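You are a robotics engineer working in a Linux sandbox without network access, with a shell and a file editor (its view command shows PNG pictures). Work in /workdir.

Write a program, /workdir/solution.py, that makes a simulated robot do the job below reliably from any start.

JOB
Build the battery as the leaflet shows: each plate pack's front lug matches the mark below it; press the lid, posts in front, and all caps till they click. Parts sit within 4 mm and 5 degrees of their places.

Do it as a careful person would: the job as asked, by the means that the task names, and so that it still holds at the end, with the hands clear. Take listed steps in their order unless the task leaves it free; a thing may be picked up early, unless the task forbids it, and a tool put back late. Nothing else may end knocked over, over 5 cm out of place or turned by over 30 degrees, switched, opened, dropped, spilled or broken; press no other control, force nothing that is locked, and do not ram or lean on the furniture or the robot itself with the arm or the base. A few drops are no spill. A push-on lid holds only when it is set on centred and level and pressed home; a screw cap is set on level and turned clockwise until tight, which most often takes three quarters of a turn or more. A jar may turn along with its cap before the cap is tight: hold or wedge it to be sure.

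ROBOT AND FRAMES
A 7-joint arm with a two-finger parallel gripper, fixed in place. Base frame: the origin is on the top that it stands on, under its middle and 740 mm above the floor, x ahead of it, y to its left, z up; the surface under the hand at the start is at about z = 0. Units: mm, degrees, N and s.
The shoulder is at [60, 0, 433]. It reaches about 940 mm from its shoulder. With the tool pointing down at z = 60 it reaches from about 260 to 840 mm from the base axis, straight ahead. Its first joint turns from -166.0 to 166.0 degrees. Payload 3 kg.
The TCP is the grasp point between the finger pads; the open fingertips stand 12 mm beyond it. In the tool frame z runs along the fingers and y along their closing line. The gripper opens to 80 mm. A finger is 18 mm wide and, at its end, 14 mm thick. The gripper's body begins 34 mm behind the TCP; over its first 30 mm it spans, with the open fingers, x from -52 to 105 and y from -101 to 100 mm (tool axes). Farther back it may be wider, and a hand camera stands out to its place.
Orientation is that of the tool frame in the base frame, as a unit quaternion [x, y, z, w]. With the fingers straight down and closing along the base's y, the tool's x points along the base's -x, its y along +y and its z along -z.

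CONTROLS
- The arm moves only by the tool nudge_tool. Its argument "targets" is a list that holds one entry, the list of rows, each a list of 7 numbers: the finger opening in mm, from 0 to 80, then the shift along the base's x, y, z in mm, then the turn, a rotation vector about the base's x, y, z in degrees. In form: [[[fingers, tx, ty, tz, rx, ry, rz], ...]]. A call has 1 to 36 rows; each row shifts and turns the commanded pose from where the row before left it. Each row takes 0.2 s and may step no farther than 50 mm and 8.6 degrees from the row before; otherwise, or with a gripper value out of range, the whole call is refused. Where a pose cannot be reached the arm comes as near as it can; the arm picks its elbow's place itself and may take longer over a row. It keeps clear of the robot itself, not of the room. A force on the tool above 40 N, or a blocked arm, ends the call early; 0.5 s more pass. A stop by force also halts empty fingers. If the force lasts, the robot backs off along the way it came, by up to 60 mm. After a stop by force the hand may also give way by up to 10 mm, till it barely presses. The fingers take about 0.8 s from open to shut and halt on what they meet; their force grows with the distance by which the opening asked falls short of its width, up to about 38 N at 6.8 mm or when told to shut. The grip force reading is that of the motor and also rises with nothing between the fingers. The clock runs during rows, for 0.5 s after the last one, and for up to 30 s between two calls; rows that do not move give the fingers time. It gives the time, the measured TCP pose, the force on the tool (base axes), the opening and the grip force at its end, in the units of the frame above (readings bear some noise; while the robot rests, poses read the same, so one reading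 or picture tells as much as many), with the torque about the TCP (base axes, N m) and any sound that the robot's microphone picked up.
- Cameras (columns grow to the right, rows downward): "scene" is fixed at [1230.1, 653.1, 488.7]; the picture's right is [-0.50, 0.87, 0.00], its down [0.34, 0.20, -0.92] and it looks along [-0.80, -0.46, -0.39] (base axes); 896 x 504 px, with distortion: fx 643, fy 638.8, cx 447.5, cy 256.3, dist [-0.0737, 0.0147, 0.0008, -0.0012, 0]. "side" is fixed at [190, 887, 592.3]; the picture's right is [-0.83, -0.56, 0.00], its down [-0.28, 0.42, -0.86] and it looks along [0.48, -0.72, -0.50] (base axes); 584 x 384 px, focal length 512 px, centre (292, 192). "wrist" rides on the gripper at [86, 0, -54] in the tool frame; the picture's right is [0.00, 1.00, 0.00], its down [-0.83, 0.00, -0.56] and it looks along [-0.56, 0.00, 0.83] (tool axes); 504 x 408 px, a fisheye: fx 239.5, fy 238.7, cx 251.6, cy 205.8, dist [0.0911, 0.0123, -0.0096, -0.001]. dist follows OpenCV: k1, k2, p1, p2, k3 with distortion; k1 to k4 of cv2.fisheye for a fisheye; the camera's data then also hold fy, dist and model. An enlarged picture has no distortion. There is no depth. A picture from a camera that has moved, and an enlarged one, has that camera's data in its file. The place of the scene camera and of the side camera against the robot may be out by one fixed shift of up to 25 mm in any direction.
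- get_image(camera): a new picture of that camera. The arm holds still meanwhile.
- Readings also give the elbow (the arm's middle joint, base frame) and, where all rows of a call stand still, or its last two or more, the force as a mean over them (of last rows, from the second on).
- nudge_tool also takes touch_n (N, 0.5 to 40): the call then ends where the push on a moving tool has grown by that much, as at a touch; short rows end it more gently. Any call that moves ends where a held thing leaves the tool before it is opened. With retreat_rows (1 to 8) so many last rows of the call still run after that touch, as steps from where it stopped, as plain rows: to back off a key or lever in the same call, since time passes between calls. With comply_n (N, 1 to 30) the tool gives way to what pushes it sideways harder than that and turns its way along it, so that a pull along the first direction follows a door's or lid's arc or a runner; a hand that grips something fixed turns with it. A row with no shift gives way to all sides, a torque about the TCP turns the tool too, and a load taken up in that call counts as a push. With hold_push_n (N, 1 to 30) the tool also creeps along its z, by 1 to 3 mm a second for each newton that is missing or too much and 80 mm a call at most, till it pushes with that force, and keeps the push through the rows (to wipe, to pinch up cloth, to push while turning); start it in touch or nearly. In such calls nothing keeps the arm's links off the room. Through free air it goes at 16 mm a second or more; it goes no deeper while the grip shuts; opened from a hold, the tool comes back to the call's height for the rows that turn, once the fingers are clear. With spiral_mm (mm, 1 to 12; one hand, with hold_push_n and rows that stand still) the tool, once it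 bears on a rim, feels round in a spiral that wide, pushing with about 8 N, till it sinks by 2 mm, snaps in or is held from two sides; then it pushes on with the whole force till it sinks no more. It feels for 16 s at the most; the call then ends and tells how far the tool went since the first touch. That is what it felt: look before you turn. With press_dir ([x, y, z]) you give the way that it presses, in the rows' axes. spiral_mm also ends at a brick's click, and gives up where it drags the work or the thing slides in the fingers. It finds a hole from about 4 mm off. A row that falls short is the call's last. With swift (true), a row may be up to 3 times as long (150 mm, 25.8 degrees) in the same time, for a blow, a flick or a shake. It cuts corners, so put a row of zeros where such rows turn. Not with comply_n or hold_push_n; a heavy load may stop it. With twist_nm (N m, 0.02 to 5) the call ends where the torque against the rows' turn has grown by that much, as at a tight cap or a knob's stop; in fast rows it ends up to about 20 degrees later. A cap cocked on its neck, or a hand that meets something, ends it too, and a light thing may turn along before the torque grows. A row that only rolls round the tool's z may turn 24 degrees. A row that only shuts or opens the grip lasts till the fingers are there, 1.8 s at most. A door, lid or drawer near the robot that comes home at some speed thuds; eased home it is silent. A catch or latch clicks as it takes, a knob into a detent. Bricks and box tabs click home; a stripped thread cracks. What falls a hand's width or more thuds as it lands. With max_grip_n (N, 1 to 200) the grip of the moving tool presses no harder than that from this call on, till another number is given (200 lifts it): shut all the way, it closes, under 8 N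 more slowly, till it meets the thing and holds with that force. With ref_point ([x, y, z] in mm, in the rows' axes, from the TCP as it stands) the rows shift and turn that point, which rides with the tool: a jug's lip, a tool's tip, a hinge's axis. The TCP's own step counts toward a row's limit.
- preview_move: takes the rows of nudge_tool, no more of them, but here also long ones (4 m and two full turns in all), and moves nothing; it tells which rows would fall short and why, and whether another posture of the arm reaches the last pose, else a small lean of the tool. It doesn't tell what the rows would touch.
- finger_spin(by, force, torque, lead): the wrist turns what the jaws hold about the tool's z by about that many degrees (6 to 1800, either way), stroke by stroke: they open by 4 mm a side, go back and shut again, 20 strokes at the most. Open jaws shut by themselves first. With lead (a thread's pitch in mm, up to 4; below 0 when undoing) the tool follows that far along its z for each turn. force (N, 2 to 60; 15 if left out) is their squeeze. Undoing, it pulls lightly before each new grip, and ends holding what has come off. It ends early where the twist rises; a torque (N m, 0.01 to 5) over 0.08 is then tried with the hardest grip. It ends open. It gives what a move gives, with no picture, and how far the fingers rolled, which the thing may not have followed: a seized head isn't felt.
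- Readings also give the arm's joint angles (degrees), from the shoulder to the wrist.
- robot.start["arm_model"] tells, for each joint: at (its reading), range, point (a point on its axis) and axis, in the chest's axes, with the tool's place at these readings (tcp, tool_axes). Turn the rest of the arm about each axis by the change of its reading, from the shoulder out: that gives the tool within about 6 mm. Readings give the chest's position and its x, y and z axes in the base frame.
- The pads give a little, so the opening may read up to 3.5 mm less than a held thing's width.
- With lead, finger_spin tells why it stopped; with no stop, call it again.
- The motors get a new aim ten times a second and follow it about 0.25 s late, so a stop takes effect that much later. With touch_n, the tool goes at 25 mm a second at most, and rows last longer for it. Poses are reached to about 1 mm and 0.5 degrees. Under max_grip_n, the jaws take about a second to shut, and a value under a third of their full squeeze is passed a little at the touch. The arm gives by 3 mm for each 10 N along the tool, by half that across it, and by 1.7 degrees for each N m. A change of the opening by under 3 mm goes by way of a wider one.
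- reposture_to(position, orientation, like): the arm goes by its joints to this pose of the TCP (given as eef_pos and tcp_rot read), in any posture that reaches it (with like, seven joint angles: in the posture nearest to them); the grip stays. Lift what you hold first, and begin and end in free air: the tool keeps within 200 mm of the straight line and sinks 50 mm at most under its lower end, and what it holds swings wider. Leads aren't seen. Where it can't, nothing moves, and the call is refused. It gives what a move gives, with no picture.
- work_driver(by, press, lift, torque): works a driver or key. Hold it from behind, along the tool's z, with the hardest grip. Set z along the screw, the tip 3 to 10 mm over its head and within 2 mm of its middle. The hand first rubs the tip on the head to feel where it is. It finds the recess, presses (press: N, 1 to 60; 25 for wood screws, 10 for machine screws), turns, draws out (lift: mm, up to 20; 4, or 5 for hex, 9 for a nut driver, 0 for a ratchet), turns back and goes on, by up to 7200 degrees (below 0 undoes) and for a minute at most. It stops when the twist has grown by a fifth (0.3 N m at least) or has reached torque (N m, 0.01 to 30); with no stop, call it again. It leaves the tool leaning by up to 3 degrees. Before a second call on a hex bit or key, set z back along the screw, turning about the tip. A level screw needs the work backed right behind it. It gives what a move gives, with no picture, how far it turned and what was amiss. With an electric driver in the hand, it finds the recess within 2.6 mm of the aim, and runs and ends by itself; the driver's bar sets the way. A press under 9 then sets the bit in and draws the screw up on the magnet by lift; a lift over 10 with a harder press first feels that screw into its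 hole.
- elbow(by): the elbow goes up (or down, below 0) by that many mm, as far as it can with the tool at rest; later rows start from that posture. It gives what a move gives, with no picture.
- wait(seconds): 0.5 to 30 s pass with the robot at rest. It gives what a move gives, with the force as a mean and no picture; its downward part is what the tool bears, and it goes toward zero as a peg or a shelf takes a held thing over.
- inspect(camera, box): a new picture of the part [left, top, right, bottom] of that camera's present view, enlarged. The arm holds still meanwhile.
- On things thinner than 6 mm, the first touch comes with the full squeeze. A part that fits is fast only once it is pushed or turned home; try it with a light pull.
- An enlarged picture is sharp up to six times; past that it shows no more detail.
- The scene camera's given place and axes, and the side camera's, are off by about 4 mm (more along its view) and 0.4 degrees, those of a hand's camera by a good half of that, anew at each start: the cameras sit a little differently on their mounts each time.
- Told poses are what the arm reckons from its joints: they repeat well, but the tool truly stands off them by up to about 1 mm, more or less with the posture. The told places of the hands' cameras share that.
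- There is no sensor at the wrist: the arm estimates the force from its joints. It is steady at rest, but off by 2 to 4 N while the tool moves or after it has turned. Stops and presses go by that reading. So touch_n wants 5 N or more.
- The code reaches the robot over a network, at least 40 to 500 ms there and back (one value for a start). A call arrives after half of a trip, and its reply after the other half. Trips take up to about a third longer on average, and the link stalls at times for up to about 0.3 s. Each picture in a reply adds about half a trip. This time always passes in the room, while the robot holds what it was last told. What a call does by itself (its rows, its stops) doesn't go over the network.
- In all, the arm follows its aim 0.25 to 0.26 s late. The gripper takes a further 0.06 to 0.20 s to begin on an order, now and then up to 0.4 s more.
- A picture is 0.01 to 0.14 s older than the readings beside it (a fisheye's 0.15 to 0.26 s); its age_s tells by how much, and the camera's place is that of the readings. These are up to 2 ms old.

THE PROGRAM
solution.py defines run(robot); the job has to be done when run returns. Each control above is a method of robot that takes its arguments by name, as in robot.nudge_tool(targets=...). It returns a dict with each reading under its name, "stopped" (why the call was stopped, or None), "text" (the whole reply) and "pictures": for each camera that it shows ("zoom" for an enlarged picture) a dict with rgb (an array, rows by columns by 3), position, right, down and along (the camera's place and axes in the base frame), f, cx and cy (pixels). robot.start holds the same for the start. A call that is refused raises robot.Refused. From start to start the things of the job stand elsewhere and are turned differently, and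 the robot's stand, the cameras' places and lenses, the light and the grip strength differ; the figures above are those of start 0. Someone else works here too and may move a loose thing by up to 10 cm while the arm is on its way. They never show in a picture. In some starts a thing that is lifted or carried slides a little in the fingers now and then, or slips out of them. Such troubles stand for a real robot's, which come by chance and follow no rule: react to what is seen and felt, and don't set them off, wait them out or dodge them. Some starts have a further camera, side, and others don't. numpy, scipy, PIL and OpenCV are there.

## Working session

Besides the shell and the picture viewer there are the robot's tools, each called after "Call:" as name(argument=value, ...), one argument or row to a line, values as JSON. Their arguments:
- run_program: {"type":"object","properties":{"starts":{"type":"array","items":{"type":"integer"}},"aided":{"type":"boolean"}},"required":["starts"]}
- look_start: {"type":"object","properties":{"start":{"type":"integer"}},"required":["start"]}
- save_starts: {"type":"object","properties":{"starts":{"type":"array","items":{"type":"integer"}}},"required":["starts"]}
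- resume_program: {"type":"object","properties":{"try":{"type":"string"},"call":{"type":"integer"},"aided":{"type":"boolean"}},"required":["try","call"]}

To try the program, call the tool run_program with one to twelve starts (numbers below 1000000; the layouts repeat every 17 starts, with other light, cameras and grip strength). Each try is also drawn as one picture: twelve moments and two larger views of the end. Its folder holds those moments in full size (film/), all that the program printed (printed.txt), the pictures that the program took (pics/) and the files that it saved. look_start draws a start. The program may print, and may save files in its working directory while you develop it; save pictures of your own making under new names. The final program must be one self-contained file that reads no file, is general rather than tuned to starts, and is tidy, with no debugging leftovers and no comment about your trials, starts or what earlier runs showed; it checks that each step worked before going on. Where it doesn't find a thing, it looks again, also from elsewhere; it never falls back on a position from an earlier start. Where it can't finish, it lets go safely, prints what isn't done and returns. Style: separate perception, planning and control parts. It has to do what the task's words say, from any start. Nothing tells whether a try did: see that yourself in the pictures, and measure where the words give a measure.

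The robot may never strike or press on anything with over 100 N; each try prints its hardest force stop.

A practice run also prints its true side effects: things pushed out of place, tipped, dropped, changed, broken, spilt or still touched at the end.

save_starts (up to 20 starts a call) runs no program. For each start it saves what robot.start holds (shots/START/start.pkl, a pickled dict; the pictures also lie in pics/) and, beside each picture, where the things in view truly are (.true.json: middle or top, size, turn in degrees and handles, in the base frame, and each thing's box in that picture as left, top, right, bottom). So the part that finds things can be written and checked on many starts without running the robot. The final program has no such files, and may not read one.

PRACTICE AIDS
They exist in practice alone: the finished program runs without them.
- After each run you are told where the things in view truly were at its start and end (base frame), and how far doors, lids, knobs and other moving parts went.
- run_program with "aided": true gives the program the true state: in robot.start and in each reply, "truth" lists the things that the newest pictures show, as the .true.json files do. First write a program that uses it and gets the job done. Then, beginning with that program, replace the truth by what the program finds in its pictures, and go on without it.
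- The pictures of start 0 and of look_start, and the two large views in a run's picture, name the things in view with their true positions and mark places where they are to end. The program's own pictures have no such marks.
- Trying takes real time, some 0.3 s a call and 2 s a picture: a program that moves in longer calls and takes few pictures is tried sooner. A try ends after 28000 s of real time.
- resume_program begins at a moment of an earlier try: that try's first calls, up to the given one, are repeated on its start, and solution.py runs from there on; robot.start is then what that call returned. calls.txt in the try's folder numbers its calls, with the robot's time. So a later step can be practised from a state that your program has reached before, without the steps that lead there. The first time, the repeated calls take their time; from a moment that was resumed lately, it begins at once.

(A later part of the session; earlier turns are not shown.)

```bash
cd /workdir; cat > dev/lay.py <<'E'
import json,glob,numpy as np,pickle
def things(s):
    T={}
    for f in glob.glob(f'/workdir/shots/{s}/pics/*.true.json'):
        for t in json.load(open(f))['things']:
            T[(t['name'],tuple(t.get('centre',t.get('top',[0]))))]=t
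    return list(T.values())
def frame(s):
    T=things(s)
    V=[t for t in T if t['name']=='vent cap']
    yaw=V[0]['yaw']
    a=np.radians(yaw);R=np.array([[np.cos(a),np.sin(a)],[-np.sin(a),np.cos(a)]])
    c=np.mean([t['centre'][:2] for t in V],0)-R.T@[265,-35]
    return c,yaw,R
if __name__=='__main__':
  import sys
  for s in map(int,sys.argv[1:]):
    T=things(s)
    c,yaw,R=frame(s)
    d=pickle.load(open(f'shots/{s}/start.pkl','rb'))
    print('==',s,c.round(),yaw,'chest',d['chest position'],'base in case frame',(R@-c).round(), 'tcp', (R@(d['eef_pos'][:2]-c)).round())
    for n in sorted(set(t['name'] for t in T)):
        L=[t for t in T if t['name']==n]
        print('   ',n,L[0]['size'],L[0]['foot_top_z'],[(*[int(round(x)) for x in R@(np.array(t['centre'][:2])-c)],int((t['yaw']-yaw+180)%360-180)) for t in L] if n!='vent cap' else '', 'r',int(min(np.hypot(*t['centre'][:2]) for t in L)),int(max(np.hypot(*t['centre'][:2]) for t in L)))
E
python3 dev/lay.py $(seq 0 19)
```

```text
== 0 [560. 205.] 180.0 chest [-0.1, -0.1, 433.0] base in case frame [560. 205.] tcp [161. -71.]
    battery case [150.0, 87.0, 88.0] [8.0, 96.0] [(0, 0, 0)] r 596 596
    battery lid [158.0, 95.0, 43.0] [0.0, 43.0] [(-105, -175, -93)] r 765 765
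    leaflet [420.0, 193.0, 265.0] [0.0, 265.0] [(89, 311, -13)] r 482 482
    plate pack [20.0, 78.0, 101.0] [6.0, 107.0] [(-275, 100, 0), (-225, 100, 0), (-175, 100, 0), (175, 100, -180), (225, 100, -180), (275, 100, -180)] r 303 841
    plus post cap [19.0, 19.0, 20.0] [0.0, 20.0] [(67, -154, -8)] r 609 609
    vent cap [15.0, 15.0, 26.0] [8.0, 34.0]  r 336 424
== 1 [560. 205.] 180.0 chest [0.0, 0.0, 433.0] base in case frame [560. 205.] tcp [152. 360.]
    battery lid [158.0, 95.0, 43.0] [0.0, 43.0] [(-221, -101, -31)] r 838 838
    leaflet [420.0, 193.0, 265.0] [0.0, 265.0] [(-101, 346, 6)] r 675 675
    plate pack [20.0, 78.0, 101.0] [6.0, 107.0] [(-275, 100, 0), (-225, 100, 0), (-175, 100, 0), (175, 100, -180), (225, 100, -180), (275, 100, -180)] r 303 841
    plus post cap [19.0, 19.0, 20.0] [0.0, 20.0] [(143, -4, 9)] r 466 466
    vent cap [15.0, 15.0, 26.0] [8.0, 34.0]  r 336 424
== 2 [560. 205.] 180.0 chest [0.1, -0.0, 433.0] base in case frame [560. 205.] tcp [ 79. -82.]
    battery case [150.0, 87.0, 88.0] [8.0, 96.0] [(0, 0, 0)] r 596 596
    battery lid [158.0, 95.0, 43.0] [0.0, 43.0] [(-186, -135, 88)] r 819 819
    plate pack [20.0, 78.0, 101.0] [6.0, 107.0] [(-275, 100, 0), (-225, 100, 0), (-175, 100, 0), (175, 100, -180), (225, 100, -180), (275, 100, -180)] r 303 841
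    plus post cap [19.0, 19.0, 20.0] [0.0, 20.0] [(20, -172, 154)] r 658 658
    vent cap [15.0, 15.0, 26.0] [8.0, 34.0]  r 336 424
== 3 [560. 205.] 180.0 chest [-0.1, -0.0, 433.0] base in case frame [560. 205.] tcp [ 336. -137.]
    battery lid [158.0, 95.0, 43.0] [0.0, 43.0] [(-228, -169, -104)] r 872 872
    plate pack [20.0, 78.0, 101.0] [6.0, 107.0] [(-275, 100, 0), (-225, 100, 0), (-175, 100, 0), (175, 100, -180), (225, 100, -180), (275, 100, -180)] r 303 841
    plus post cap [19.0, 19.0, 20.0] [0.0, 20.0] [(78, -136, -33)] r 590 590
    vent cap [15.0, 15.0, 26.0] [8.0, 34.0]  r 336 424
== 4 [560. 205.] 180.0 chest [-0.1, -0.0, 433.1] base in case frame [560. 205.] tcp [176. 350.]
    battery lid [158.0, 95.0, 43.0] [0.0, 43.0] [(-221, -69, 127)] r 827 827
    leaflet [420.0, 193.0, 265.0] [0.0, 265.0] [(-11, 304, -5)] r 579 579
    plate pack [20.0, 78.0, 101.0] [6.0, 107.0] [(-275, 100, 0), (-225, 100, 0), (-175, 100, 0), (175, 100, -180), (225, 100, -180), (275, 100, -180)] r 303 841
    plus post cap [19.0, 19.0, 20.0] [0.0, 20.0] [(118, -128, -75)] r 553 553
    vent cap [15.0, 15.0, 26.0] [8.0, 34.0]  r 336 424
== 5 [560. 205.] 180.0 chest [-0.1, 0.0, 433.1] base in case frame [560. 205.] tcp [ 92. 332.]
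    battery lid [158.0, 95.0, 43.0] [0.0, 43.0] [(-214, -65, -100)] r 819 819
    leaflet [420.0, 193.0, 265.0] [0.0, 265.0] [(-20, 303, 5)] r 588 588
    plate pack [20.0, 78.0, 101.0] [6.0, 107.0] [(-275, 100, 0), (-225, 100, 0), (-175, 100, 0), (175, 100, -180), (225, 100, -180), (275, 100, -180)] r 303 841
    plus post cap [19.0, 19.0, 20.0] [0.0, 20.0] [(71, -119, 43)] r 586 586
    vent cap [15.0, 15.0, 26.0] [8.0, 34.0]  r 336 424
== 6 [560. 205.] 180.0 chest [-0.0, 0.1, 432.9] base in case frame [560. 205.] tcp [41. -5.]
    battery case [150.0, 87.0, 88.0] [8.0, 96.0] [(0, 0, 0)] r 596 596
    battery lid [158.0, 95.0, 43.0] [0.0, 43.0] [(-237, -133, -142)] r 865 865
    plate pack [20.0, 78.0, 101.0] [6.0, 107.0] [(-275, 100, 0), (-225, 100, 0), (-175, 100, 0), (175, 100, -180), (225, 100, -180), (275, 100, -180)] r 303 841
    plus post cap [19.0, 19.0, 20.0] [0.0, 20.0] [(96, -135, -12)] r 575 575
    vent cap [15.0, 15.0, 26.0] [8.0, 34.0]  r 336 424
== 7 [ 506. -216.] 135.0 chest [0.0, -0.1, 432.9] base in case frame [510. 205.] tcp [ 67. 122.]
    battery case [150.0, 87.0, 88.0] [8.0, 96.0] [(0, -1, 0)] r 549 549
    battery lid [158.0, 95.0, 43.0] [0.0, 43.0] [(-295, -173, 166)] r 889 889
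    leaflet [420.0, 193.0, 265.0] [0.0, 265.0] [(-106, 278, -2)] r 620 620
    plate pack [20.0, 78.0, 101.0] [6.0, 107.0] [(-276, 100, 0), (-225, 100, 0), (-175, 100, 0), (175, 100, -180), (225, 100, -180), (275, 100, -180)] r 257 792
    plus post cap [19.0, 19.0, 20.0] [0.0, 20.0] [(62, -87, 10)] r 534 534
    vent cap [15.0, 15.0, 26.0] [8.0, 34.0]  r 301 385
== 8 [560. 205.] 180.0 chest [0.1, 0.0, 433.0] base in case frame [560. 205.] tcp [188. 353.]
    battery lid [158.0, 95.0, 43.0] [0.0, 43.0] [(-202, -150, -64)] r 840 840
    leaflet [420.0, 193.0, 265.0] [0.0, 265.0] [(20, 351, 3)] r 559 559
    plate pack [20.0, 78.0, 101.0] [6.0, 107.0] [(-275, 100, 0), (-225, 100, 0), (-175, 100, 0), (175, 100, -180), (225, 100, -180), (275, 100, -180)] r 303 841
    plus post cap [19.0, 19.0, 20.0] [0.0, 20.0] [(134, -8, -150)] r 476 476
    vent cap [15.0, 15.0, 26.0] [8.0, 34.0]  r 336 424
== 9 [560. 205.] 180.0 chest [0.2, 0.1, 433.0] base in case frame [560. 205.] tcp [ 219. -155.]
    battery case [150.0, 87.0, 88.0] [8.0, 96.0] [(0, 0, 0)] r 596 596
    battery lid [158.0, 95.0, 43.0] [0.0, 43.0] [(-250, -138, 153)] r 879 879
    plate pack [20.0, 78.0, 101.0] [6.0, 107.0] [(-275, 100, 0), (-225, 100, 0), (-175, 100, 0), (175, 100, -180), (225, 100, -180), (275, 100, -180)] r 303 841
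    plus post cap [19.0, 19.0, 20.0] [0.0, 20.0] [(156, -107, -29)] r 510 510
    vent cap [15.0, 15.0, 26.0] [8.0, 34.0]  r 336 424
== 10 [ 105. -510.] 90.0 chest [-0.1, -0.0, 433.1] base in case frame [510. 105.] tcp [ 189. -184.]
    battery case [150.0, 87.0, 88.0] [8.0, 96.0] [(0, 0, 0)] r 520 520
    battery lid [158.0, 95.0, 43.0] [0.0, 43.0] [(-293, -48, -79)] r 817 817
    plate pack [20.0, 78.0, 101.0] [6.0, 107.0] [(-275, 100, 0), (-225, 100, 0), (-175, 100, 0), (175, 100, -180), (225, 100, -180), (275, 100, -180)] r 235 785
    plus post cap [19.0, 19.0, 20.0] [0.0, 20.0] [(-19, -136, -4)] r 581 581
    vent cap [15.0, 15.0, 26.0] [8.0, 34.0]  r 237 326
== 11 [ 205. -510.] 90.0 chest [0.0, -0.1, 433.0] base in case frame [510. 205.] tcp [ 253. -206.]
    battery case [150.0, 87.0, 88.0] [8.0, 96.0] [(0, 0, 0)] r 549 549
    battery lid [158.0, 95.0, 43.0] [0.0, 43.0] [(-206, -69, 0)] r 766 766
    plate pack [20.0, 78.0, 101.0] [6.0, 107.0] [(-275, 100, 0), (-225, 100, 0), (-175, 100, 0), (175, 100, -180), (225, 100, -180), (275, 100, -180)] r 257 791
    plus post cap [19.0, 19.0, 20.0] [0.0, 20.0] [(52, -125, -111)] r 564 564
    vent cap [15.0, 15.0, 26.0] [8.0, 34.0]  r 300 385
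== 12 [560. 205.] 180.0 chest [-0.0, -0.2, 433.1] base in case frame [560. 205.] tcp [ 81. 129.]
    battery case [150.0, 87.0, 88.0] [8.0, 96.0] [(0, 0, 0)] r 596 596
    battery lid [158.0, 95.0, 43.0] [0.0, 43.0] [(-203, -120, -95)] r 829 829
    leaflet [420.0, 193.0, 265.0] [0.0, 265.0] [(-90, 355, -2)] r 667 667
    plate pack [20.0, 78.0, 101.0] [6.0, 107.0] [(-275, 100, 0), (-225, 100, 0), (-175, 100, 0), (175, 100, -180), (225, 100, -180), (275, 100, -180)] r 303 841
    plus post cap [19.0, 19.0, 20.0] [0.0, 20.0] [(52, -102, 65)] r 593 593
    vent cap [15.0, 15.0, 26.0] [8.0, 34.0]  r 336 424
== 13 [534. 258.] -135.0 chest [0.1, 0.0, 432.9] base in case frame [ 560. -195.] tcp [ 108. -263.]
    battery case [150.0, 87.0, 88.0] [8.0, 96.0] [(0, 0, 0)] r 593 593
    battery lid [158.0, 95.0, 43.0] [0.0, 43.0] [(-324, -109, 8)] r 888 888
    plate pack [20.0, 78.0, 101.0] [6.0, 107.0] [(-275, 100, 0), (-225, 101, 0), (-175, 100, 0), (175, 100, -180), (226, 100, -180), (275, 100, -180)] r 410 885
    plus post cap [19.0, 19.0, 20.0] [0.0, 20.0] [(1, -170, -46)] r 559 559
    vent cap [15.0, 15.0, 26.0] [8.0, 34.0]  r 290 380
== 14 [560. 205.] 180.0 chest [-0.1, -0.0, 433.0] base in case frame [560. 205.] tcp [ 315. -206.]
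    battery lid [158.0, 95.0, 43.0] [0.0, 43.0] [(-287, -81, -137)] r 893 893
    plate pack [20.0, 78.0, 101.0] [6.0, 107.0] [(-275, 100, 0), (-225, 100, 0), (-175, 100, 0), (175, 100, -180), (225, 100, -180), (275, 100, -180)] r 303 841
    plus post cap [19.0, 19.0, 20.0] [0.0, 20.0] [(139, 23, -22)] r 458 458
    vent cap [15.0, 15.0, 26.0] [8.0, 34.0]  r 336 424
== 15 [490. 245.] 0.0 chest [0.1, -0.1, 432.8] base in case frame [-490. -245.] tcp [-259.  229.]
    battery lid [158.0, 95.0, 43.0] [0.0, 43.0] [(-115, -143, 8)] r 388 388
    box of nitrile gloves [215.0, 122.0, 66.0] [0.0, 66.0] [(-520, 365, 4)] r 610 610
    leaflet [420.0, 193.0, 265.0] [0.0, 265.0] [(9, 309, -10)] r 745 745
    plate pack [20.0, 78.0, 101.0] [6.0, 107.0] [(-275, 100, 0), (-225, 100, 0), (-175, 100, 0), (175, 100, -180), (225, 100, -180), (275, 100, -180)] r 406 839
    plus post cap [19.0, 19.0, 20.0] [0.0, 20.0] [(45, -164, 20)] r 541 541
    vent cap [15.0, 15.0, 26.0] [8.0, 34.0]  r 739 827
== 16 [490. 245.] 0.0 chest [-0.0, -0.1, 433.0] base in case frame [-490. -245.] tcp [  9. -53.]
    battery case [150.0, 87.0, 88.0] [8.0, 96.0] [(0, 0, 0)] r 547 547
    battery lid [158.0, 95.0, 43.0] [0.0, 43.0] [(-95, -163, 100)] r 403 403
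    leaflet [420.0, 193.0, 265.0] [0.0, 265.0] [(51, 329, -2)] r 788 788
    plate pack [20.0, 78.0, 101.0] [6.0, 107.0] [(-275, 100, 0), (-225, 100, 0), (-175, 100, 0), (175, 100, -180), (225, 100, -180), (275, 100, -180)] r 406 839
    plus post cap [19.0, 19.0, 20.0] [0.0, 20.0] [(89, -122, -3)] r 591 591
    vent cap [15.0, 15.0, 26.0] [8.0, 34.0]  r 739 827
== 17 [560. 205.] 180.0 chest [-0.0, -0.1, 432.8] base in case frame [560. 205.] tcp [ 361. -262.]
    battery lid [158.0, 95.0, 43.0] [0.0, 43.0] [(-105, -175, -93)] r 765 765
    plate pack [20.0, 78.0, 101.0] [6.0, 107.0] [(-275, 100, 0), (-225, 100, 0), (-175, 100, 0), (175, 100, -180), (225, 100, -180), (275, 100, -180)] r 303 841
    plus post cap [19.0, 19.0, 20.0] [0.0, 20.0] [(67, -154, -8)] r 609 609
    vent cap [15.0, 15.0, 26.0] [8.0, 34.0]  r 336 424
== 18 [560. 205.] 180.0 chest [0.1, -0.0, 433.0] base in case frame [560. 205.] tcp [ 80. 276.]
    battery case [150.0, 87.0, 88.0] [8.0, 96.0] [(0, 0, 0)] r 596 596
    battery lid [158.0, 95.0, 43.0] [0.0, 43.0] [(-221, -101, -31)] r 838 838
    leaflet [420.0, 193.0, 265.0] [0.0, 265.0] [(-101, 346, 6)] r 675 675
    plate pack [20.0, 78.0, 101.0] [6.0, 107.0] [(-275, 100, 0), (-225, 100, 0), (-175, 100, 0), (175, 100, -180), (225, 100, -180), (275, 100, -180)] r 303 841
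    plus post cap [19.0, 19.0, 20.0] [0.0, 20.0] [(143, -4, 9)] r 466 466
    vent cap [15.0, 15.0, 26.0] [8.0, 34.0]  r 336 424
== 19 [560. 205.] 180.0 chest [0.1, -0.0, 432.9] base in case frame [560. 205.] tcp [81. 58.]
    battery case [150.0, 87.0, 88.0] [8.0, 96.0] [(0, 0, 0)] r 596 596
    battery lid [158.0, 95.0, 43.0] [0.0, 43.0] [(-186, -135, 88)] r 819 819
    leaflet [420.0, 193.0, 265.0] [0.0, 265.0] [(-39, 350, -4)] r 616 616
    plate pack [20.0, 78.0, 101.0] [6.0, 107.0] [(-275, 100, 0), (-225, 100, 0), (-175, 100, 0), (175, 100, -180), (225, 100, -180), (275, 100, -180)] r 303 841
    plus post cap [19.0, 19.0, 20.0] [0.0, 20.0] [(20, -172, 154)] r 658 658
    vent cap [15.0, 15.0, 26.0] [8.0, 34.0]  r 336 424
```

```bash
cd /workdir; cat > solution.py <<'E'
import os, sys, time, numpy as np
def run(robot):
    print(os.getcwd(), os.listdir('.'), os.path.exists('/workdir/dev'), [m for m in dir(robot) if not m.startswith('_')])
    for cam,box in [('scene',[138,108,406,338]),('scene',[138,130,290,240]),('scene',[260,105,400,215]),('scene',[170,215,320,338]),('scene',[280,185,410,300]),
                ('side',[275,180,400,290]),('side',[165,235,290,335]),('side',[410,195,540,300]),('side',[410,280,530,365]),('side',[300,300,345,335]),
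                ('scene',[160,300,330,455]),('scene',[405,355,580,470]),('scene',[335,255,490,385]),('wrist',[150,150,260,290]),('wrist',[40,10,180,160]),('wrist',[255,220,360,300])]:
        r=robot.inspect(camera=cam,box=box)
        p=r['pictures']['zoom']
        print(r['text'][:300].replace('\n','|'),{a:(b if a!='rgb' else b.shape) for a,b in p.items()})
E
```

```text
(no output)
```

Call:
run_program(
  starts=[0],
  aided=true,
)

```text
start 0: the program ran to its end; ended at 4 s after 16 calls; force stops 0; side effects: none; picture: runs/002_start0/film.png
truly, at the start (base frame, mm): plate pack middle [835.0, 105.0, 57.0], turned 180.0 degrees; plate pack middle [785.0, 105.0, 57.0], turned 180.0 degrees; plate pack middle [735.0, 105.0, 57.0], turned 180.0 degrees; plate pack middle [385.0, 105.0, 57.0], turned 0.0 degrees; plate pack middle [335.0, 105.0, 57.0], turned 0.0 degrees; plate pack middle [285.0, 105.0, 57.0], turned 0.0 degrees; battery lid middle [665.0, 380.0, 22.0], turned 87.0 degrees; vent cap middle [335.0, 260.0, 21.0], turned 180.0 degrees; vent cap middle [295.0, 260.0, 21.0], turned 180.0 degrees; vent cap middle [255.0, 260.0, 21.0], turned 180.0 degrees; vent cap middle [335.0, 220.0, 21.0], turned 180.0 degrees; vent cap middle [295.0, 220.0, 21.0], turned 180.0 degrees; vent cap middle [255.0, 220.0, 21.0], turned 180.0 degrees; plus post cap middle [493.0, 359.0, 10.0], turned 172.0 degrees; battery case middle [560.0, 205.0, 52.0], turned 180.0 degrees; leaflet middle [471.0, -106.0, 133.0], turned 167.0 degrees
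truly, at the end (base frame, mm): plate pack middle [835.0, 105.0, 57.0], turned 180.0 degrees; plate pack middle [785.0, 105.0, 57.0], turned 180.0 degrees; plate pack middle [735.0, 105.0, 57.0], turned 180.0 degrees; plate pack middle [385.0, 105.0, 57.0], turned 0.0 degrees; plate pack middle [335.0, 105.0, 57.0], turned 0.0 degrees; plate pack middle [285.0, 105.0, 57.0], turned 0.0 degrees; battery lid middle [665.0, 380.0, 22.0], turned 87.0 degrees; vent cap middle [335.0, 260.0, 21.0], turned 180.0 degrees; vent cap middle [295.0, 260.0, 21.0], turned 180.0 degrees; vent cap middle [255.0, 260.0, 21.0], turned 180.0 degrees; vent cap middle [335.0, 220.0, 21.0], turned 180.0 degrees; vent cap middle [295.0, 220.0, 21.0], turned 180.0 degrees; vent cap middle [255.0, 220.0, 21.0], turned 180.0 degrees; plus post cap middle [493.0, 359.0, 10.0], turned 172.0 degrees; battery case middle [560.0, 205.0, 52.0], turned 180.0 degrees; leaflet middle [471.0, -106.0, 133.0], turned 167.0 degrees
71.5, 'cx': -377.3, 'cy': -11.0, 'age_s': 0.043, 'rgb': (384, 584, 3)}
4.52 times; it has an f, cx and cy of its own {'position': array([190. , 887. , 592.3]), 'right': array([-0.8284, -0.5601,  0.    ]), 'down': array([-0.2825,  0.4178, -0.8635]), 'along': array([ 0.4837, -0.7153, -0.5043]), 'f': 2311.8, 'cx': -512.1, 'cy': -397.6, 'age_s': 0.038, 'rgb': (384, 584, 3)}
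10.97 times; it has an f, cx and cy of its own {'position': array([190. , 887. , 592.3]), 'right': array([-0.8284, -0.5601,  0.    ]), 'down': array([-0.2825,  0.4178, -0.8635]), 'along': array([ 0.4837, -0.7153, -0.5043]), 'f': 5614.4, 'cx': -42.6, 'cy': -1184.9, 'age_s': 0.034, 'rgb': (384, 584, 3)}
3.16 times; it has an f, cx and cy of its own {'position': array([1230.1,  653.1,  488.7]), 'right': array([-0.4978,  0.8673,  0.    ]), 'down': array([ 0.3413,  0.1959, -0.9193]), 'along': array([-0.7973, -0.4576, -0.3936]), 'f': 2034.5, 'cx': 1097.8, 'cy': -139.5, 'age_s': 0.032, 'rgb': (506, 896, 3)}
4.29 times; it has an f, cx and cy of its own {'position': array([1230.1,  653.1,  488.7]), 'right': array([-0.4978,  0.8673,  0.    ]), 'down': array([ 0.3413,  0.1959, -0.9193]), 'along': array([-0.7973, -0.4576, -0.3936]), 'f': 2756.2, 'cx': 252.1, 'cy': -426.5, 'age_s': 0.048, 'rgb': (506, 896, 3)}
3.85 times; it has an f, cx and cy of its own {'position': array([1230.1,  653.1,  488.7]), 'right': array([-0.4978,  0.8673,  0.    ]), 'down': array([ 0.3413,  0.1959, -0.9193]), 'along': array([-0.7973, -0.4576, -0.3936]), 'f': 2475.0, 'cx': 583.2, 'cy': 4.9, 'age_s': 0.03, 'rgb': (506, 896, 3)}
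3.35 times; it has an f, cx and cy of its own {'position': array([313.9, 276.1, 340.7]), 'right': array([-1.e-04,  1.e+00, -2.e-04]), 'down': array([8.264e-01, 2.000e-04, 5.631e-01]), 'along': array([ 0.5631, -0.    , -0.8264]), 'f': 801.5, 'cx': 420.9, 'cy': 198.6, 'age_s': 0.251, 'rgb': (504, 504, 3)}
1.91 times; it has an f, cx and cy of its own {'position': array([313.9, 276.1, 340.7]), 'right': array([-1.e-04,  1.e+00, -2.e-04]), 'down': array([8.263e-01, 3.000e-04, 5.632e-01]), 'along': array([ 0.5632, -0.    , -0.8263]), 'f': 457.0, 'cx': 642.5, 'cy': 594.2, 'age_s': 0.233, 'rgb': (504, 504, 3)}
4.37 times; it has an f, cx and cy of its own {'position': array([313.9, 276.1, 340.7]), 'right': array([-2.e-04,  1.e+00, -2.e-04]), 'down': array([8.263e-01, 3.000e-04, 5.632e-01]), 'along': array([ 0.5632, -0.    , -0.8264]), 'f': 1045.6, 'cx': -14.9, 'cy': -5.4, 'age_s': 0.239, 'rgb': (504, 504, 3)}
```

```bash
cd /workdir; ls runs/002_start0 runs/002_start0/pics; head -c 900 runs/002_start0/printed.txt; cat > dev/mont.py <<'E'
import sys,cv2,numpy as np
def mont(files,out,nc,w,h,label=True):
    ims=[]
    for f in files:
        im=cv2.imread(f) if isinstance(f,str) else f
        s=min(w/im.shape[1],h/im.shape[0]); im=cv2.resize(im,None,fx=s,fy=s,interpolation=cv2.INTER_AREA if s<1 else cv2.INTER_CUBIC)
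        c=np.zeros((h,w,3),np.uint8); c[:im.shape[0],:im.shape[1]]=im[:h,:w]
        if label and isinstance(f,str): cv2.putText(c,f.split('/')[-1][:-4],(4,14),0,.5,(0,255,255),1)
        ims.append(c)
    while len(ims)%nc: ims.append(np.zeros((h,w,3),np.uint8))
    cv2.imwrite(out,np.vstack([np.hstack(ims[i:i+nc]) for i in range(0,len(ims),nc)]))
if __name__=='__main__':
    mont(sys.argv[5:],sys.argv[1],*map(int,sys.argv[2:5]))
E
P=runs/002_start0/pics; F=($(ls $P/*zoom.png)); python3 dev/mont.py dev/m1.png 2 896 506 ${F[@]:1:4};  python3 dev/mont.py dev/m2.png 3 640 420 ${F[@]:5:9}
```

```text
runs/002_start0:
calls.txt
film
film.png
pics
printed.txt
solution.py

runs/002_start0/pics:
000_scene.json
000_scene.png
000_side.json
000_side.png
000_wrist.json
000_wrist.png
001_zoom.json
001_zoom.png
002_zoom.json
002_zoom.png
003_zoom.json
003_zoom.png
004_zoom.json
004_zoom.png
005_zoom.json
005_zoom.png
006_zoom.json
006_zoom.png
007_zoom.json
007_zoom.png
008_zoom.json
008_zoom.png
009_zoom.json
009_zoom.png
010_zoom.json
010_zoom.png
011_zoom.json
011_zoom.png
012_zoom.json
012_zoom.png
013_zoom.json
013_zoom.png
014_zoom.json
014_zoom.png
015_zoom.json
015_zoom.png
016_zoom.json
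016_zoom.png
/workdir/runs/002_start0 ['.link', 'solution.py', 'printed.txt', 'pics'] True ['Refused', 'start']
2.14 times; it has an f, cx and cy of its own {'position': array([1230.1,  653.1,  488.7]), 'right': array([-0.4978,  0.8673,  0.    ]), 'down': array([ 0.3413,  0.1959, -0.9193]), 'along': array([-0.7973, -0.4576, -0.3936]), 'f': 1377.6, 'cx': 830.4, 'cy': 326.6, 'age_s': 0.048, 'rgb': (506, 896, 3)}
4.47 times; it has an f, cx and cy of its own {'position': array([1230.1,  653.1,  488.7]), 'right': array([-0.4978,  0.8673,  0.    ]), 'down': array([ 0.3413,  0.1959, -0.9193]), 'along': array([-0.7973, -0.4576, -0.3936]), 'f': 2871.1, 'cx': 1504.5, 'cy': 579.2, 'age_s': 0.043, 'rgb': (506, 896, 3)}
4.50 times; it has an f, cx and cy of its own {'position': array([1230.1,  653.1,  488.7]), 'right': array([-0.4978,  0.8673,  0.    ]), 'down': array([ 0.3413,  0.1959, -0.9193]), 'along': arra
```

View /workdir/dev/m1.png

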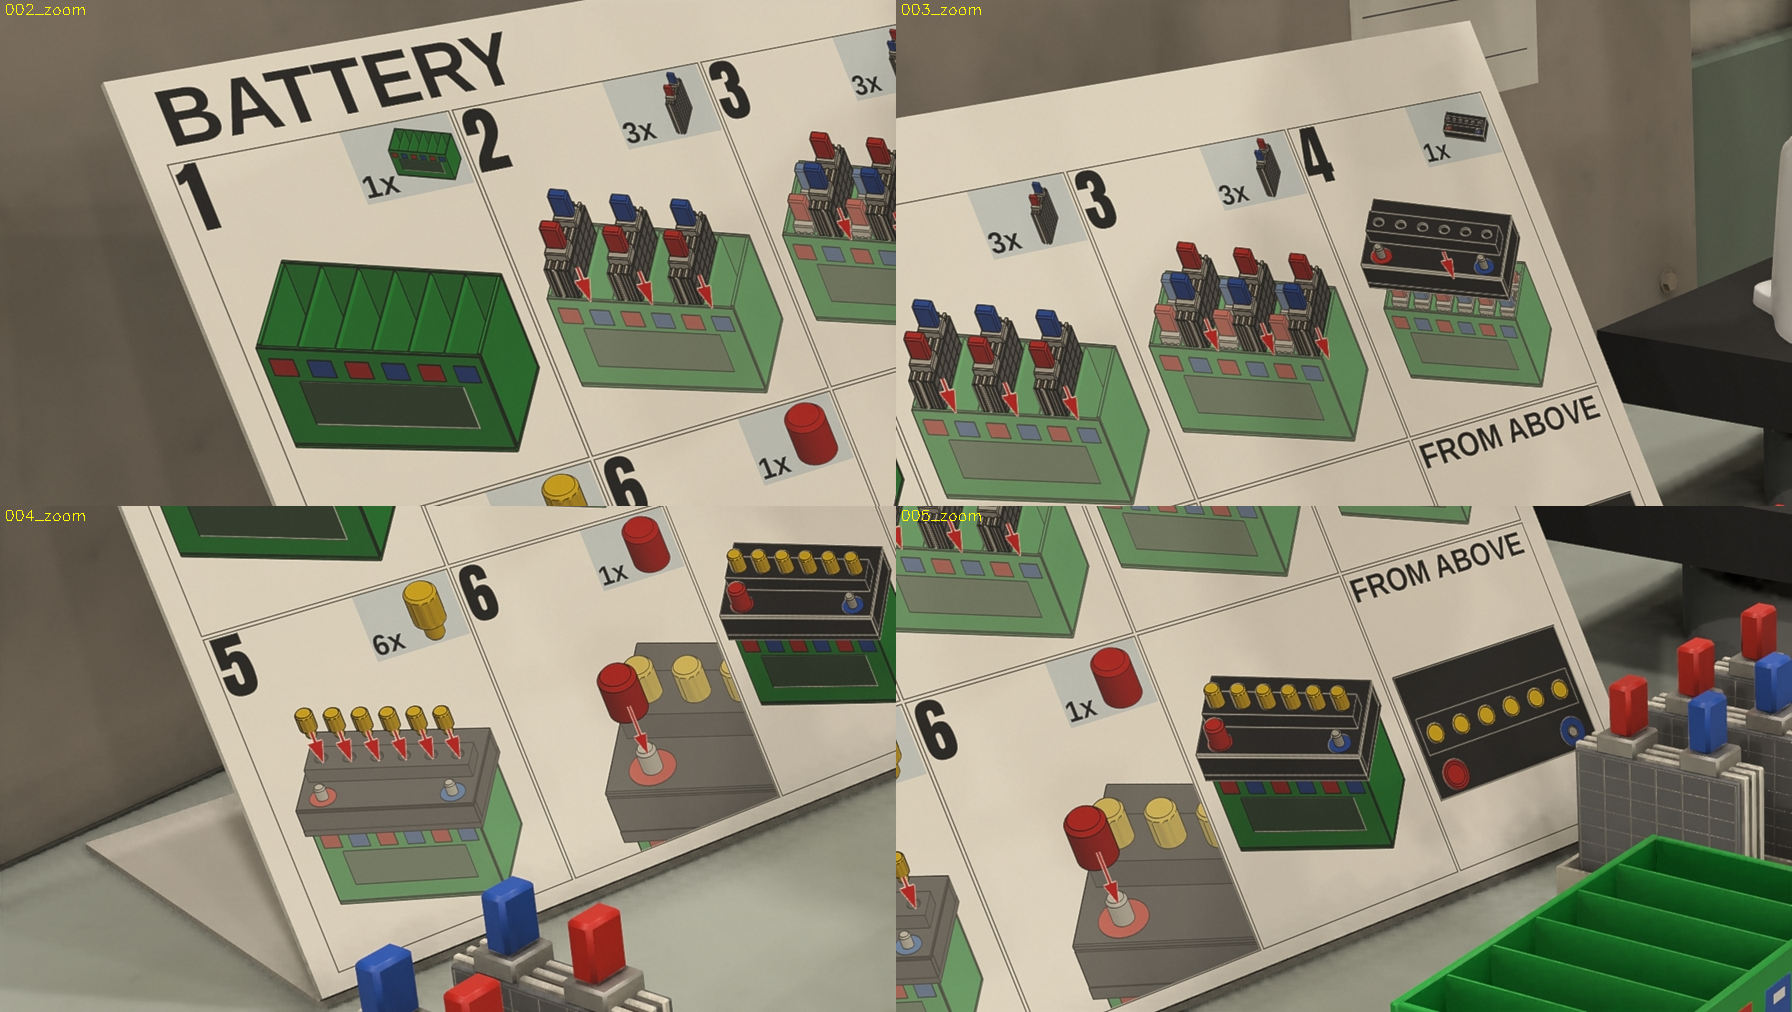

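View /workdir/dev/m2.png

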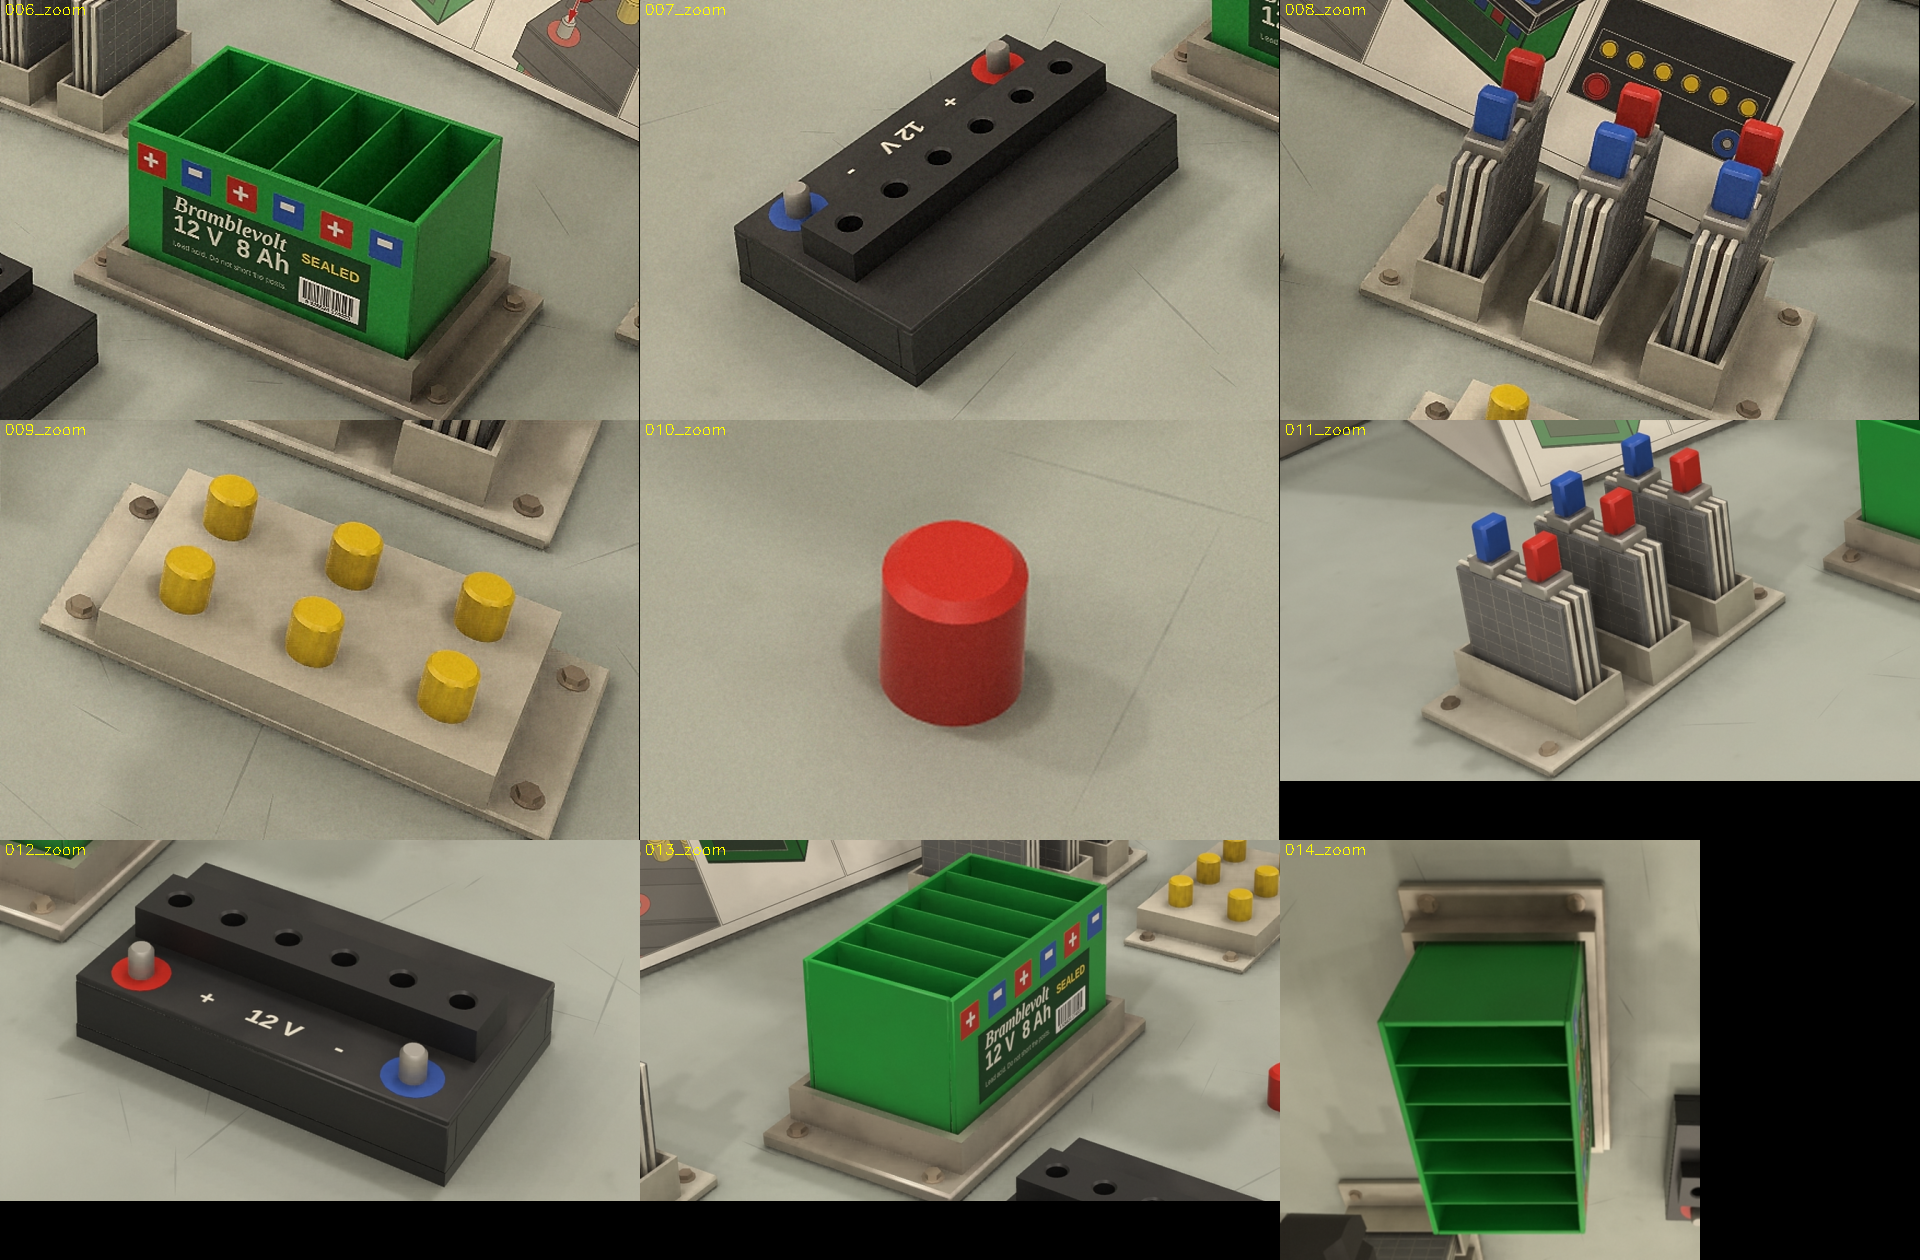

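```bash
cd /workdir; cat > dev/x.py <<'E'
import numpy as np, pickle, cv2
from scipy.spatial.transform import Rotation as Rot
DOWN=Rot.from_quat([0,1,0,0])
def ori(yaw,lean=0): return Rot.from_euler('z',yaw,degrees=True)*Rot.from_euler('y',-lean,degrees=True)*DOWN
class A:
    def __init__(s,robot):
        s.r=robot; s.last=robot.start; s.grip=80; s.log=[]
    def pose(s): return np.array(s.last['eef_pos']),Rot.from_quat(s.last['tcp_rot'])
    def call(s,rows,show=False,**k):
        s.last=r=s.r.nudge_tool(targets=[[[float(x) for x in w] for w in rows]],**k)
        print(r['text'].replace('\n',' | ') if show else (r['time'],r['eef_pos'],r['ft_force'],r['finger_gap'],r['grasp_force'],r['stopped'],{k:v for k,v in r.items() if k not in 'stopped text time eef_pos tcp_rot ft_force moment finger_gap grasp_force joint angles elbow chest position chest axes pictures truth'}))
        return r
    def go(s,p,R=None,step=40,still=0,**k):
        p0,R0=s.pose(); R=R0 if R is None else R
        d=np.array(p)-p0; w=(R*R0.inv()).as_rotvec(degrees=True)
        n=int(max(1,np.ceil(np.linalg.norm(d)/step),np.ceil(np.linalg.norm(w)/8)))
        r=s.call([[s.grip,*(d/n),*(w/n)]]*n+[[s.grip]+[0]*6]*still,**k)
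        p1,R1=s.pose(); print('    err',(p1-p).round(1),(R1*R.inv()).as_rotvec(degrees=True).round(2),r['joint angles'])
        return r
    def fingers(s,g,n=1,**k):
        s.grip=g; return s.call([[g]+[0]*6]*n,**k)
    def zoom(s,box,tag='',cam='wrist'):
        r=s.r.inspect(camera=cam,box=[int(round(b)) for b in box]); s.log.append((tag,r,{k:v for k,v in s.last.items() if k!='pictures'})); return r
    def look(s,pts,tag=''):
        p,R=s.pose(); q=R.inv().apply(np.array(pts,float)-p)-[86,0,-54]
        c=q@np.array([[0,1,0],[-.8264,0,-.5632],[-.5632,0,.8264]]).T
        w=s.r.start['pictures']['wrist']
        uv=cv2.fisheye.projectPoints(c[None],np.zeros(3),np.zeros(3),np.array([[w['f'],0,w['cx']],[0,w['fy'],w['cy']],[0,0,1]]),np.array(w['dist']))[0][0]
        b=[*np.maximum(uv.min(0),0),*np.minimum(uv.max(0),[504,408])]
        r=s.zoom(b,tag); z=r['pictures']['zoom']; print(tag,np.round(b),z['f'],z['cx'],z['cy'],z['rgb'].shape); return r
    def save(s): pickle.dump(s.log,open('log.pkl','wb'))
def box(c,h): return [np.array(c)+np.array(h)*[i,j,k] for i in(-1,1) for j in(-1,1) for k in(-1,1)]
E
cat > solution.py <<'E'
import sys; sys.path.insert(0,'/workdir/dev')
from x import *
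def run(robot):
    a=A(robot)
    r=a.go([560,205,260],ori(0),show=True); print(r.keys(), r['pictures'].keys())
    a.call([[80,0,0,0,0,0,0]],show=True)
    a.call([[80,0,0,0,0,0,0]])
    a.call([[80,.3,0,0,0,0,0]])
    a.call([[80,.3,0,0,0,0,0]])
    a.call([[80,0,.3,0,0,0,0]])
    r=a.zoom([100,255,184,339],'fl'); print(r.keys(),r['text'])
    a.zoom([320,255,404,339],'fr')
    a.fingers(40); a.zoom([160,230,345,380],'f40')
    a.fingers(0); a.zoom([210,265,294,349],'f0')
    a.fingers(80)
    for yaw in (0,90,180,-80):
        if yaw==-80: a.go([560,205,200],ori(50))
        R=ori(yaw); a.go(np.array([560,205,200])-R.apply([70,0,0]),R,still=1)
        a.look(box([560,205,96],[82,50,0]),'case')
    for yaw in (-80,0,90):
        R=ori(yaw); a.go(np.array([665,380,160])-R.apply([60,0,0]),R,still=1)
        a.look(box([665,380,25],[55,86,20]),'lid')
    for yaw in (90,0,-80):
        R=ori(yaw); a.go(np.array([493,359,150])-R.apply([30,0,0]),R,still=1)
        a.look(box([493,359,10],[20,20,10]),'red')
    for yaw in (-80,0,90):
        R=ori(yaw); a.go(np.array([295,240,150])-R.apply([30,0,0]),R,still=1)
        a.look(box([295,240,25],[55,35,10]),'vents')
    for yaw in (90,0,-80):
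        R=ori(yaw); a.go(np.array([385,105,160])-R.apply([10,0,0]),R,still=1)
        a.look(box([385,105,95],[15,42,15]),'pack')
    print(robot.preview_move(targets=[[[80,500,0,0,0,0,0]]])['text'])
    print(robot.preview_move(targets=[[[80,100,0,0,0,0,0]]]))
    print(robot.preview_move(targets=[[[80,0,0,0,0,0,-100]]]))
    a.save()
E
```

```text
(no output)
```

Call:
run_program(
  starts=[0],
  aided=true,
)

```text
start 0: the program ran to its end; ended at 64 s after 49 calls; force stops 0; side effects: none; picture: runs/003_start0/film.png
truly, at the start (base frame, mm): plate pack middle [835.0, 105.0, 57.0], turned 180.0 degrees; plate pack middle [785.0, 105.0, 57.0], turned 180.0 degrees; plate pack middle [735.0, 105.0, 57.0], turned 180.0 degrees; plate pack middle [385.0, 105.0, 57.0], turned 0.0 degrees; plate pack middle [335.0, 105.0, 57.0], turned 0.0 degrees; plate pack middle [285.0, 105.0, 57.0], turned 0.0 degrees; battery lid middle [665.0, 380.0, 22.0], turned 87.0 degrees; vent cap middle [335.0, 260.0, 21.0], turned 180.0 degrees; vent cap middle [295.0, 260.0, 21.0], turned 180.0 degrees; vent cap middle [255.0, 260.0, 21.0], turned 180.0 degrees; vent cap middle [335.0, 220.0, 21.0], turned 180.0 degrees; vent cap middle [295.0, 220.0, 21.0], turned 180.0 degrees; vent cap middle [255.0, 220.0, 21.0], turned 180.0 degrees; plus post cap middle [493.0, 359.0, 10.0], turned 172.0 degrees; battery case middle [560.0, 205.0, 52.0], turned 180.0 degrees; leaflet middle [471.0, -106.0, 133.0], turned 167.0 degrees
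truly, at the end (base frame, mm): plate pack middle [835.0, 105.0, 57.0], turned 180.0 degrees; plate pack middle [785.0, 105.0, 57.0], turned 180.0 degrees; plate pack middle [735.0, 105.0, 57.0], turned 180.0 degrees; plate pack middle [385.0, 105.0, 57.0], turned 0.0 degrees; plate pack middle [335.0, 105.0, 57.0], turned 0.0 degrees; plate pack middle [285.0, 105.0, 57.0], turned 0.0 degrees; battery lid middle [665.0, 380.0, 22.0], turned 87.0 degrees; vent cap middle [335.0, 260.0, 21.0], turned 180.0 degrees; vent cap middle [295.0, 260.0, 21.0], turned 180.0 degrees; vent cap middle [255.0, 260.0, 21.0], turned 180.0 degrees; vent cap middle [335.0, 220.0, 21.0], turned 180.0 degrees; vent cap middle [295.0, 220.0, 21.0], turned 180.0 degrees; vent cap middle [255.0, 220.0, 21.0], turned 180.0 degrees; plus post cap middle [493.0, 359.0, 10.0], turned 172.0 degrees; leaflet middle [471.0, -106.0, 133.0], turned 167.0 degrees; battery case middle [560.0, 205.0, 52.0], turned 180.0 degrees
joint 7 at its end (1 is at the shoulder); short by 0.0 mm and 22.0 degrees; another posture of the arm reaches the last pose)', 'would fall short': 'row 1 (row 1: joint 7 at its end (1 is at the shoulder); short by 0.0 mm and 22.0 degrees; another posture of the arm reaches the last pose)', 'truth': [{'name': 'plate pack', 'centre': [835.0, 105.0, 57.0], 'size': [20.0, 78.0, 101.0], 'yaw': 180.0, 'tilt': 0, 'foot_top_z': [6.0, 107.0]}, {'name': 'plate pack', 'centre': [785.0, 105.0, 57.0], 'size': [20.0, 78.0, 101.0], 'yaw': 180.0, 'tilt': 0, 'foot_top_z': [6.0, 107.0]}, {'name': 'plate pack', 'centre': [735.0, 105.0, 57.0], 'size': [20.0, 78.0, 101.0], 'yaw': 180.0, 'tilt': 0, 'foot_top_z': [6.0, 107.0]}, {'name': 'plate pack', 'centre': [385.0, 105.0, 57.0], 'size': [20.0, 78.0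, 101.0], 'yaw': 0.0, 'tilt': 0, 'foot_top_z': [6.0, 107.0]}, {'name': 'plate pack', 'centre': [335.0, 105.0, 57.0], 'size': [20.0, 78.0, 101.0], 'yaw': 0.0, 'tilt': 0, 'foot_top_z': [6.0, 107.0]}, {'name': 'plate pack', 'centre': [285.0, 105.0, 57.0], 'size': [20.0, 78.0, 101.0], 'yaw': 0.0, 'tilt': 0, 'foot_top_z': [6.0, 107.0]}, {'name': 'battery lid', 'centre': [665.0, 380.0, 22.0], 'size': [158.0, 95.0, 43.0], 'yaw': 87.0, 'tilt': 0, 'foot_top_z': [0.0, 43.0]}, {'name': 'vent cap', 'centre': [335.0, 260.0, 21.0], 'size': [15.0, 15.0, 26.0], 'yaw': 180.0, 'tilt': 0, 'foot_top_z': [8.0, 34.0]}, {'name': 'vent cap', 'centre': [295.0, 260.0, 21.0], 'size': [15.0, 15.0, 26.0], 'yaw': 180.0, 'tilt': 0, 'foot_top_z': [8.0, 34.0]}, {'name': 'vent cap', 'centre': [255.0, 260.0, 21.0], 'size': [15.0, 15.0, 26.0], 'yaw': 180.0, 'tilt': 0, 'foot_top_z': [8.0, 34.0]}, {'name': 'vent cap', 'centre': [335.0, 220.0, 21.0], 'size': [15.0, 15.0, 26.0], 'yaw': 180.0, 'tilt': 0, 'foot_top_z': [8.0, 34.0]}, {'name': 'vent cap', 'centre': [295.0, 220.0, 21.0], 'size': [15.0, 15.0, 26.0], 'yaw': 180.0, 'tilt': 0, 'foot_top_z': [8.0, 34.0]}, {'name': 'vent cap', 'centre': [255.0, 220.0, 21.0], 'size': [15.0, 15.0, 26.0], 'yaw': 180.0, 'tilt': 0, 'foot_top_z': [8.0, 34.0]}, {'name': 'plus post cap', 'centre': [493.0, 359.0, 10.0], 'size': [19.0, 19.0, 20.0], 'yaw': 172.0, 'tilt': 0, 'foot_top_z': [0.0, 20.0]}, {'name': 'leaflet', 'centre': [471.0, -106.0, 133.0], 'size': [420.0, 193.0, 265.0], 'yaw': 167.0, 'tilt': 0, 'foot_top_z': [0.0, 265.0]}, {'name': 'battery case', 'centre': [560.0, 205.0, 52.0], 'size': [150.0, 87.0, 88.0], 'yaw': 180.0, 'tilt': 0, 'foot_top_z': [8.0, 96.0]}], 'pictures': {}}
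```

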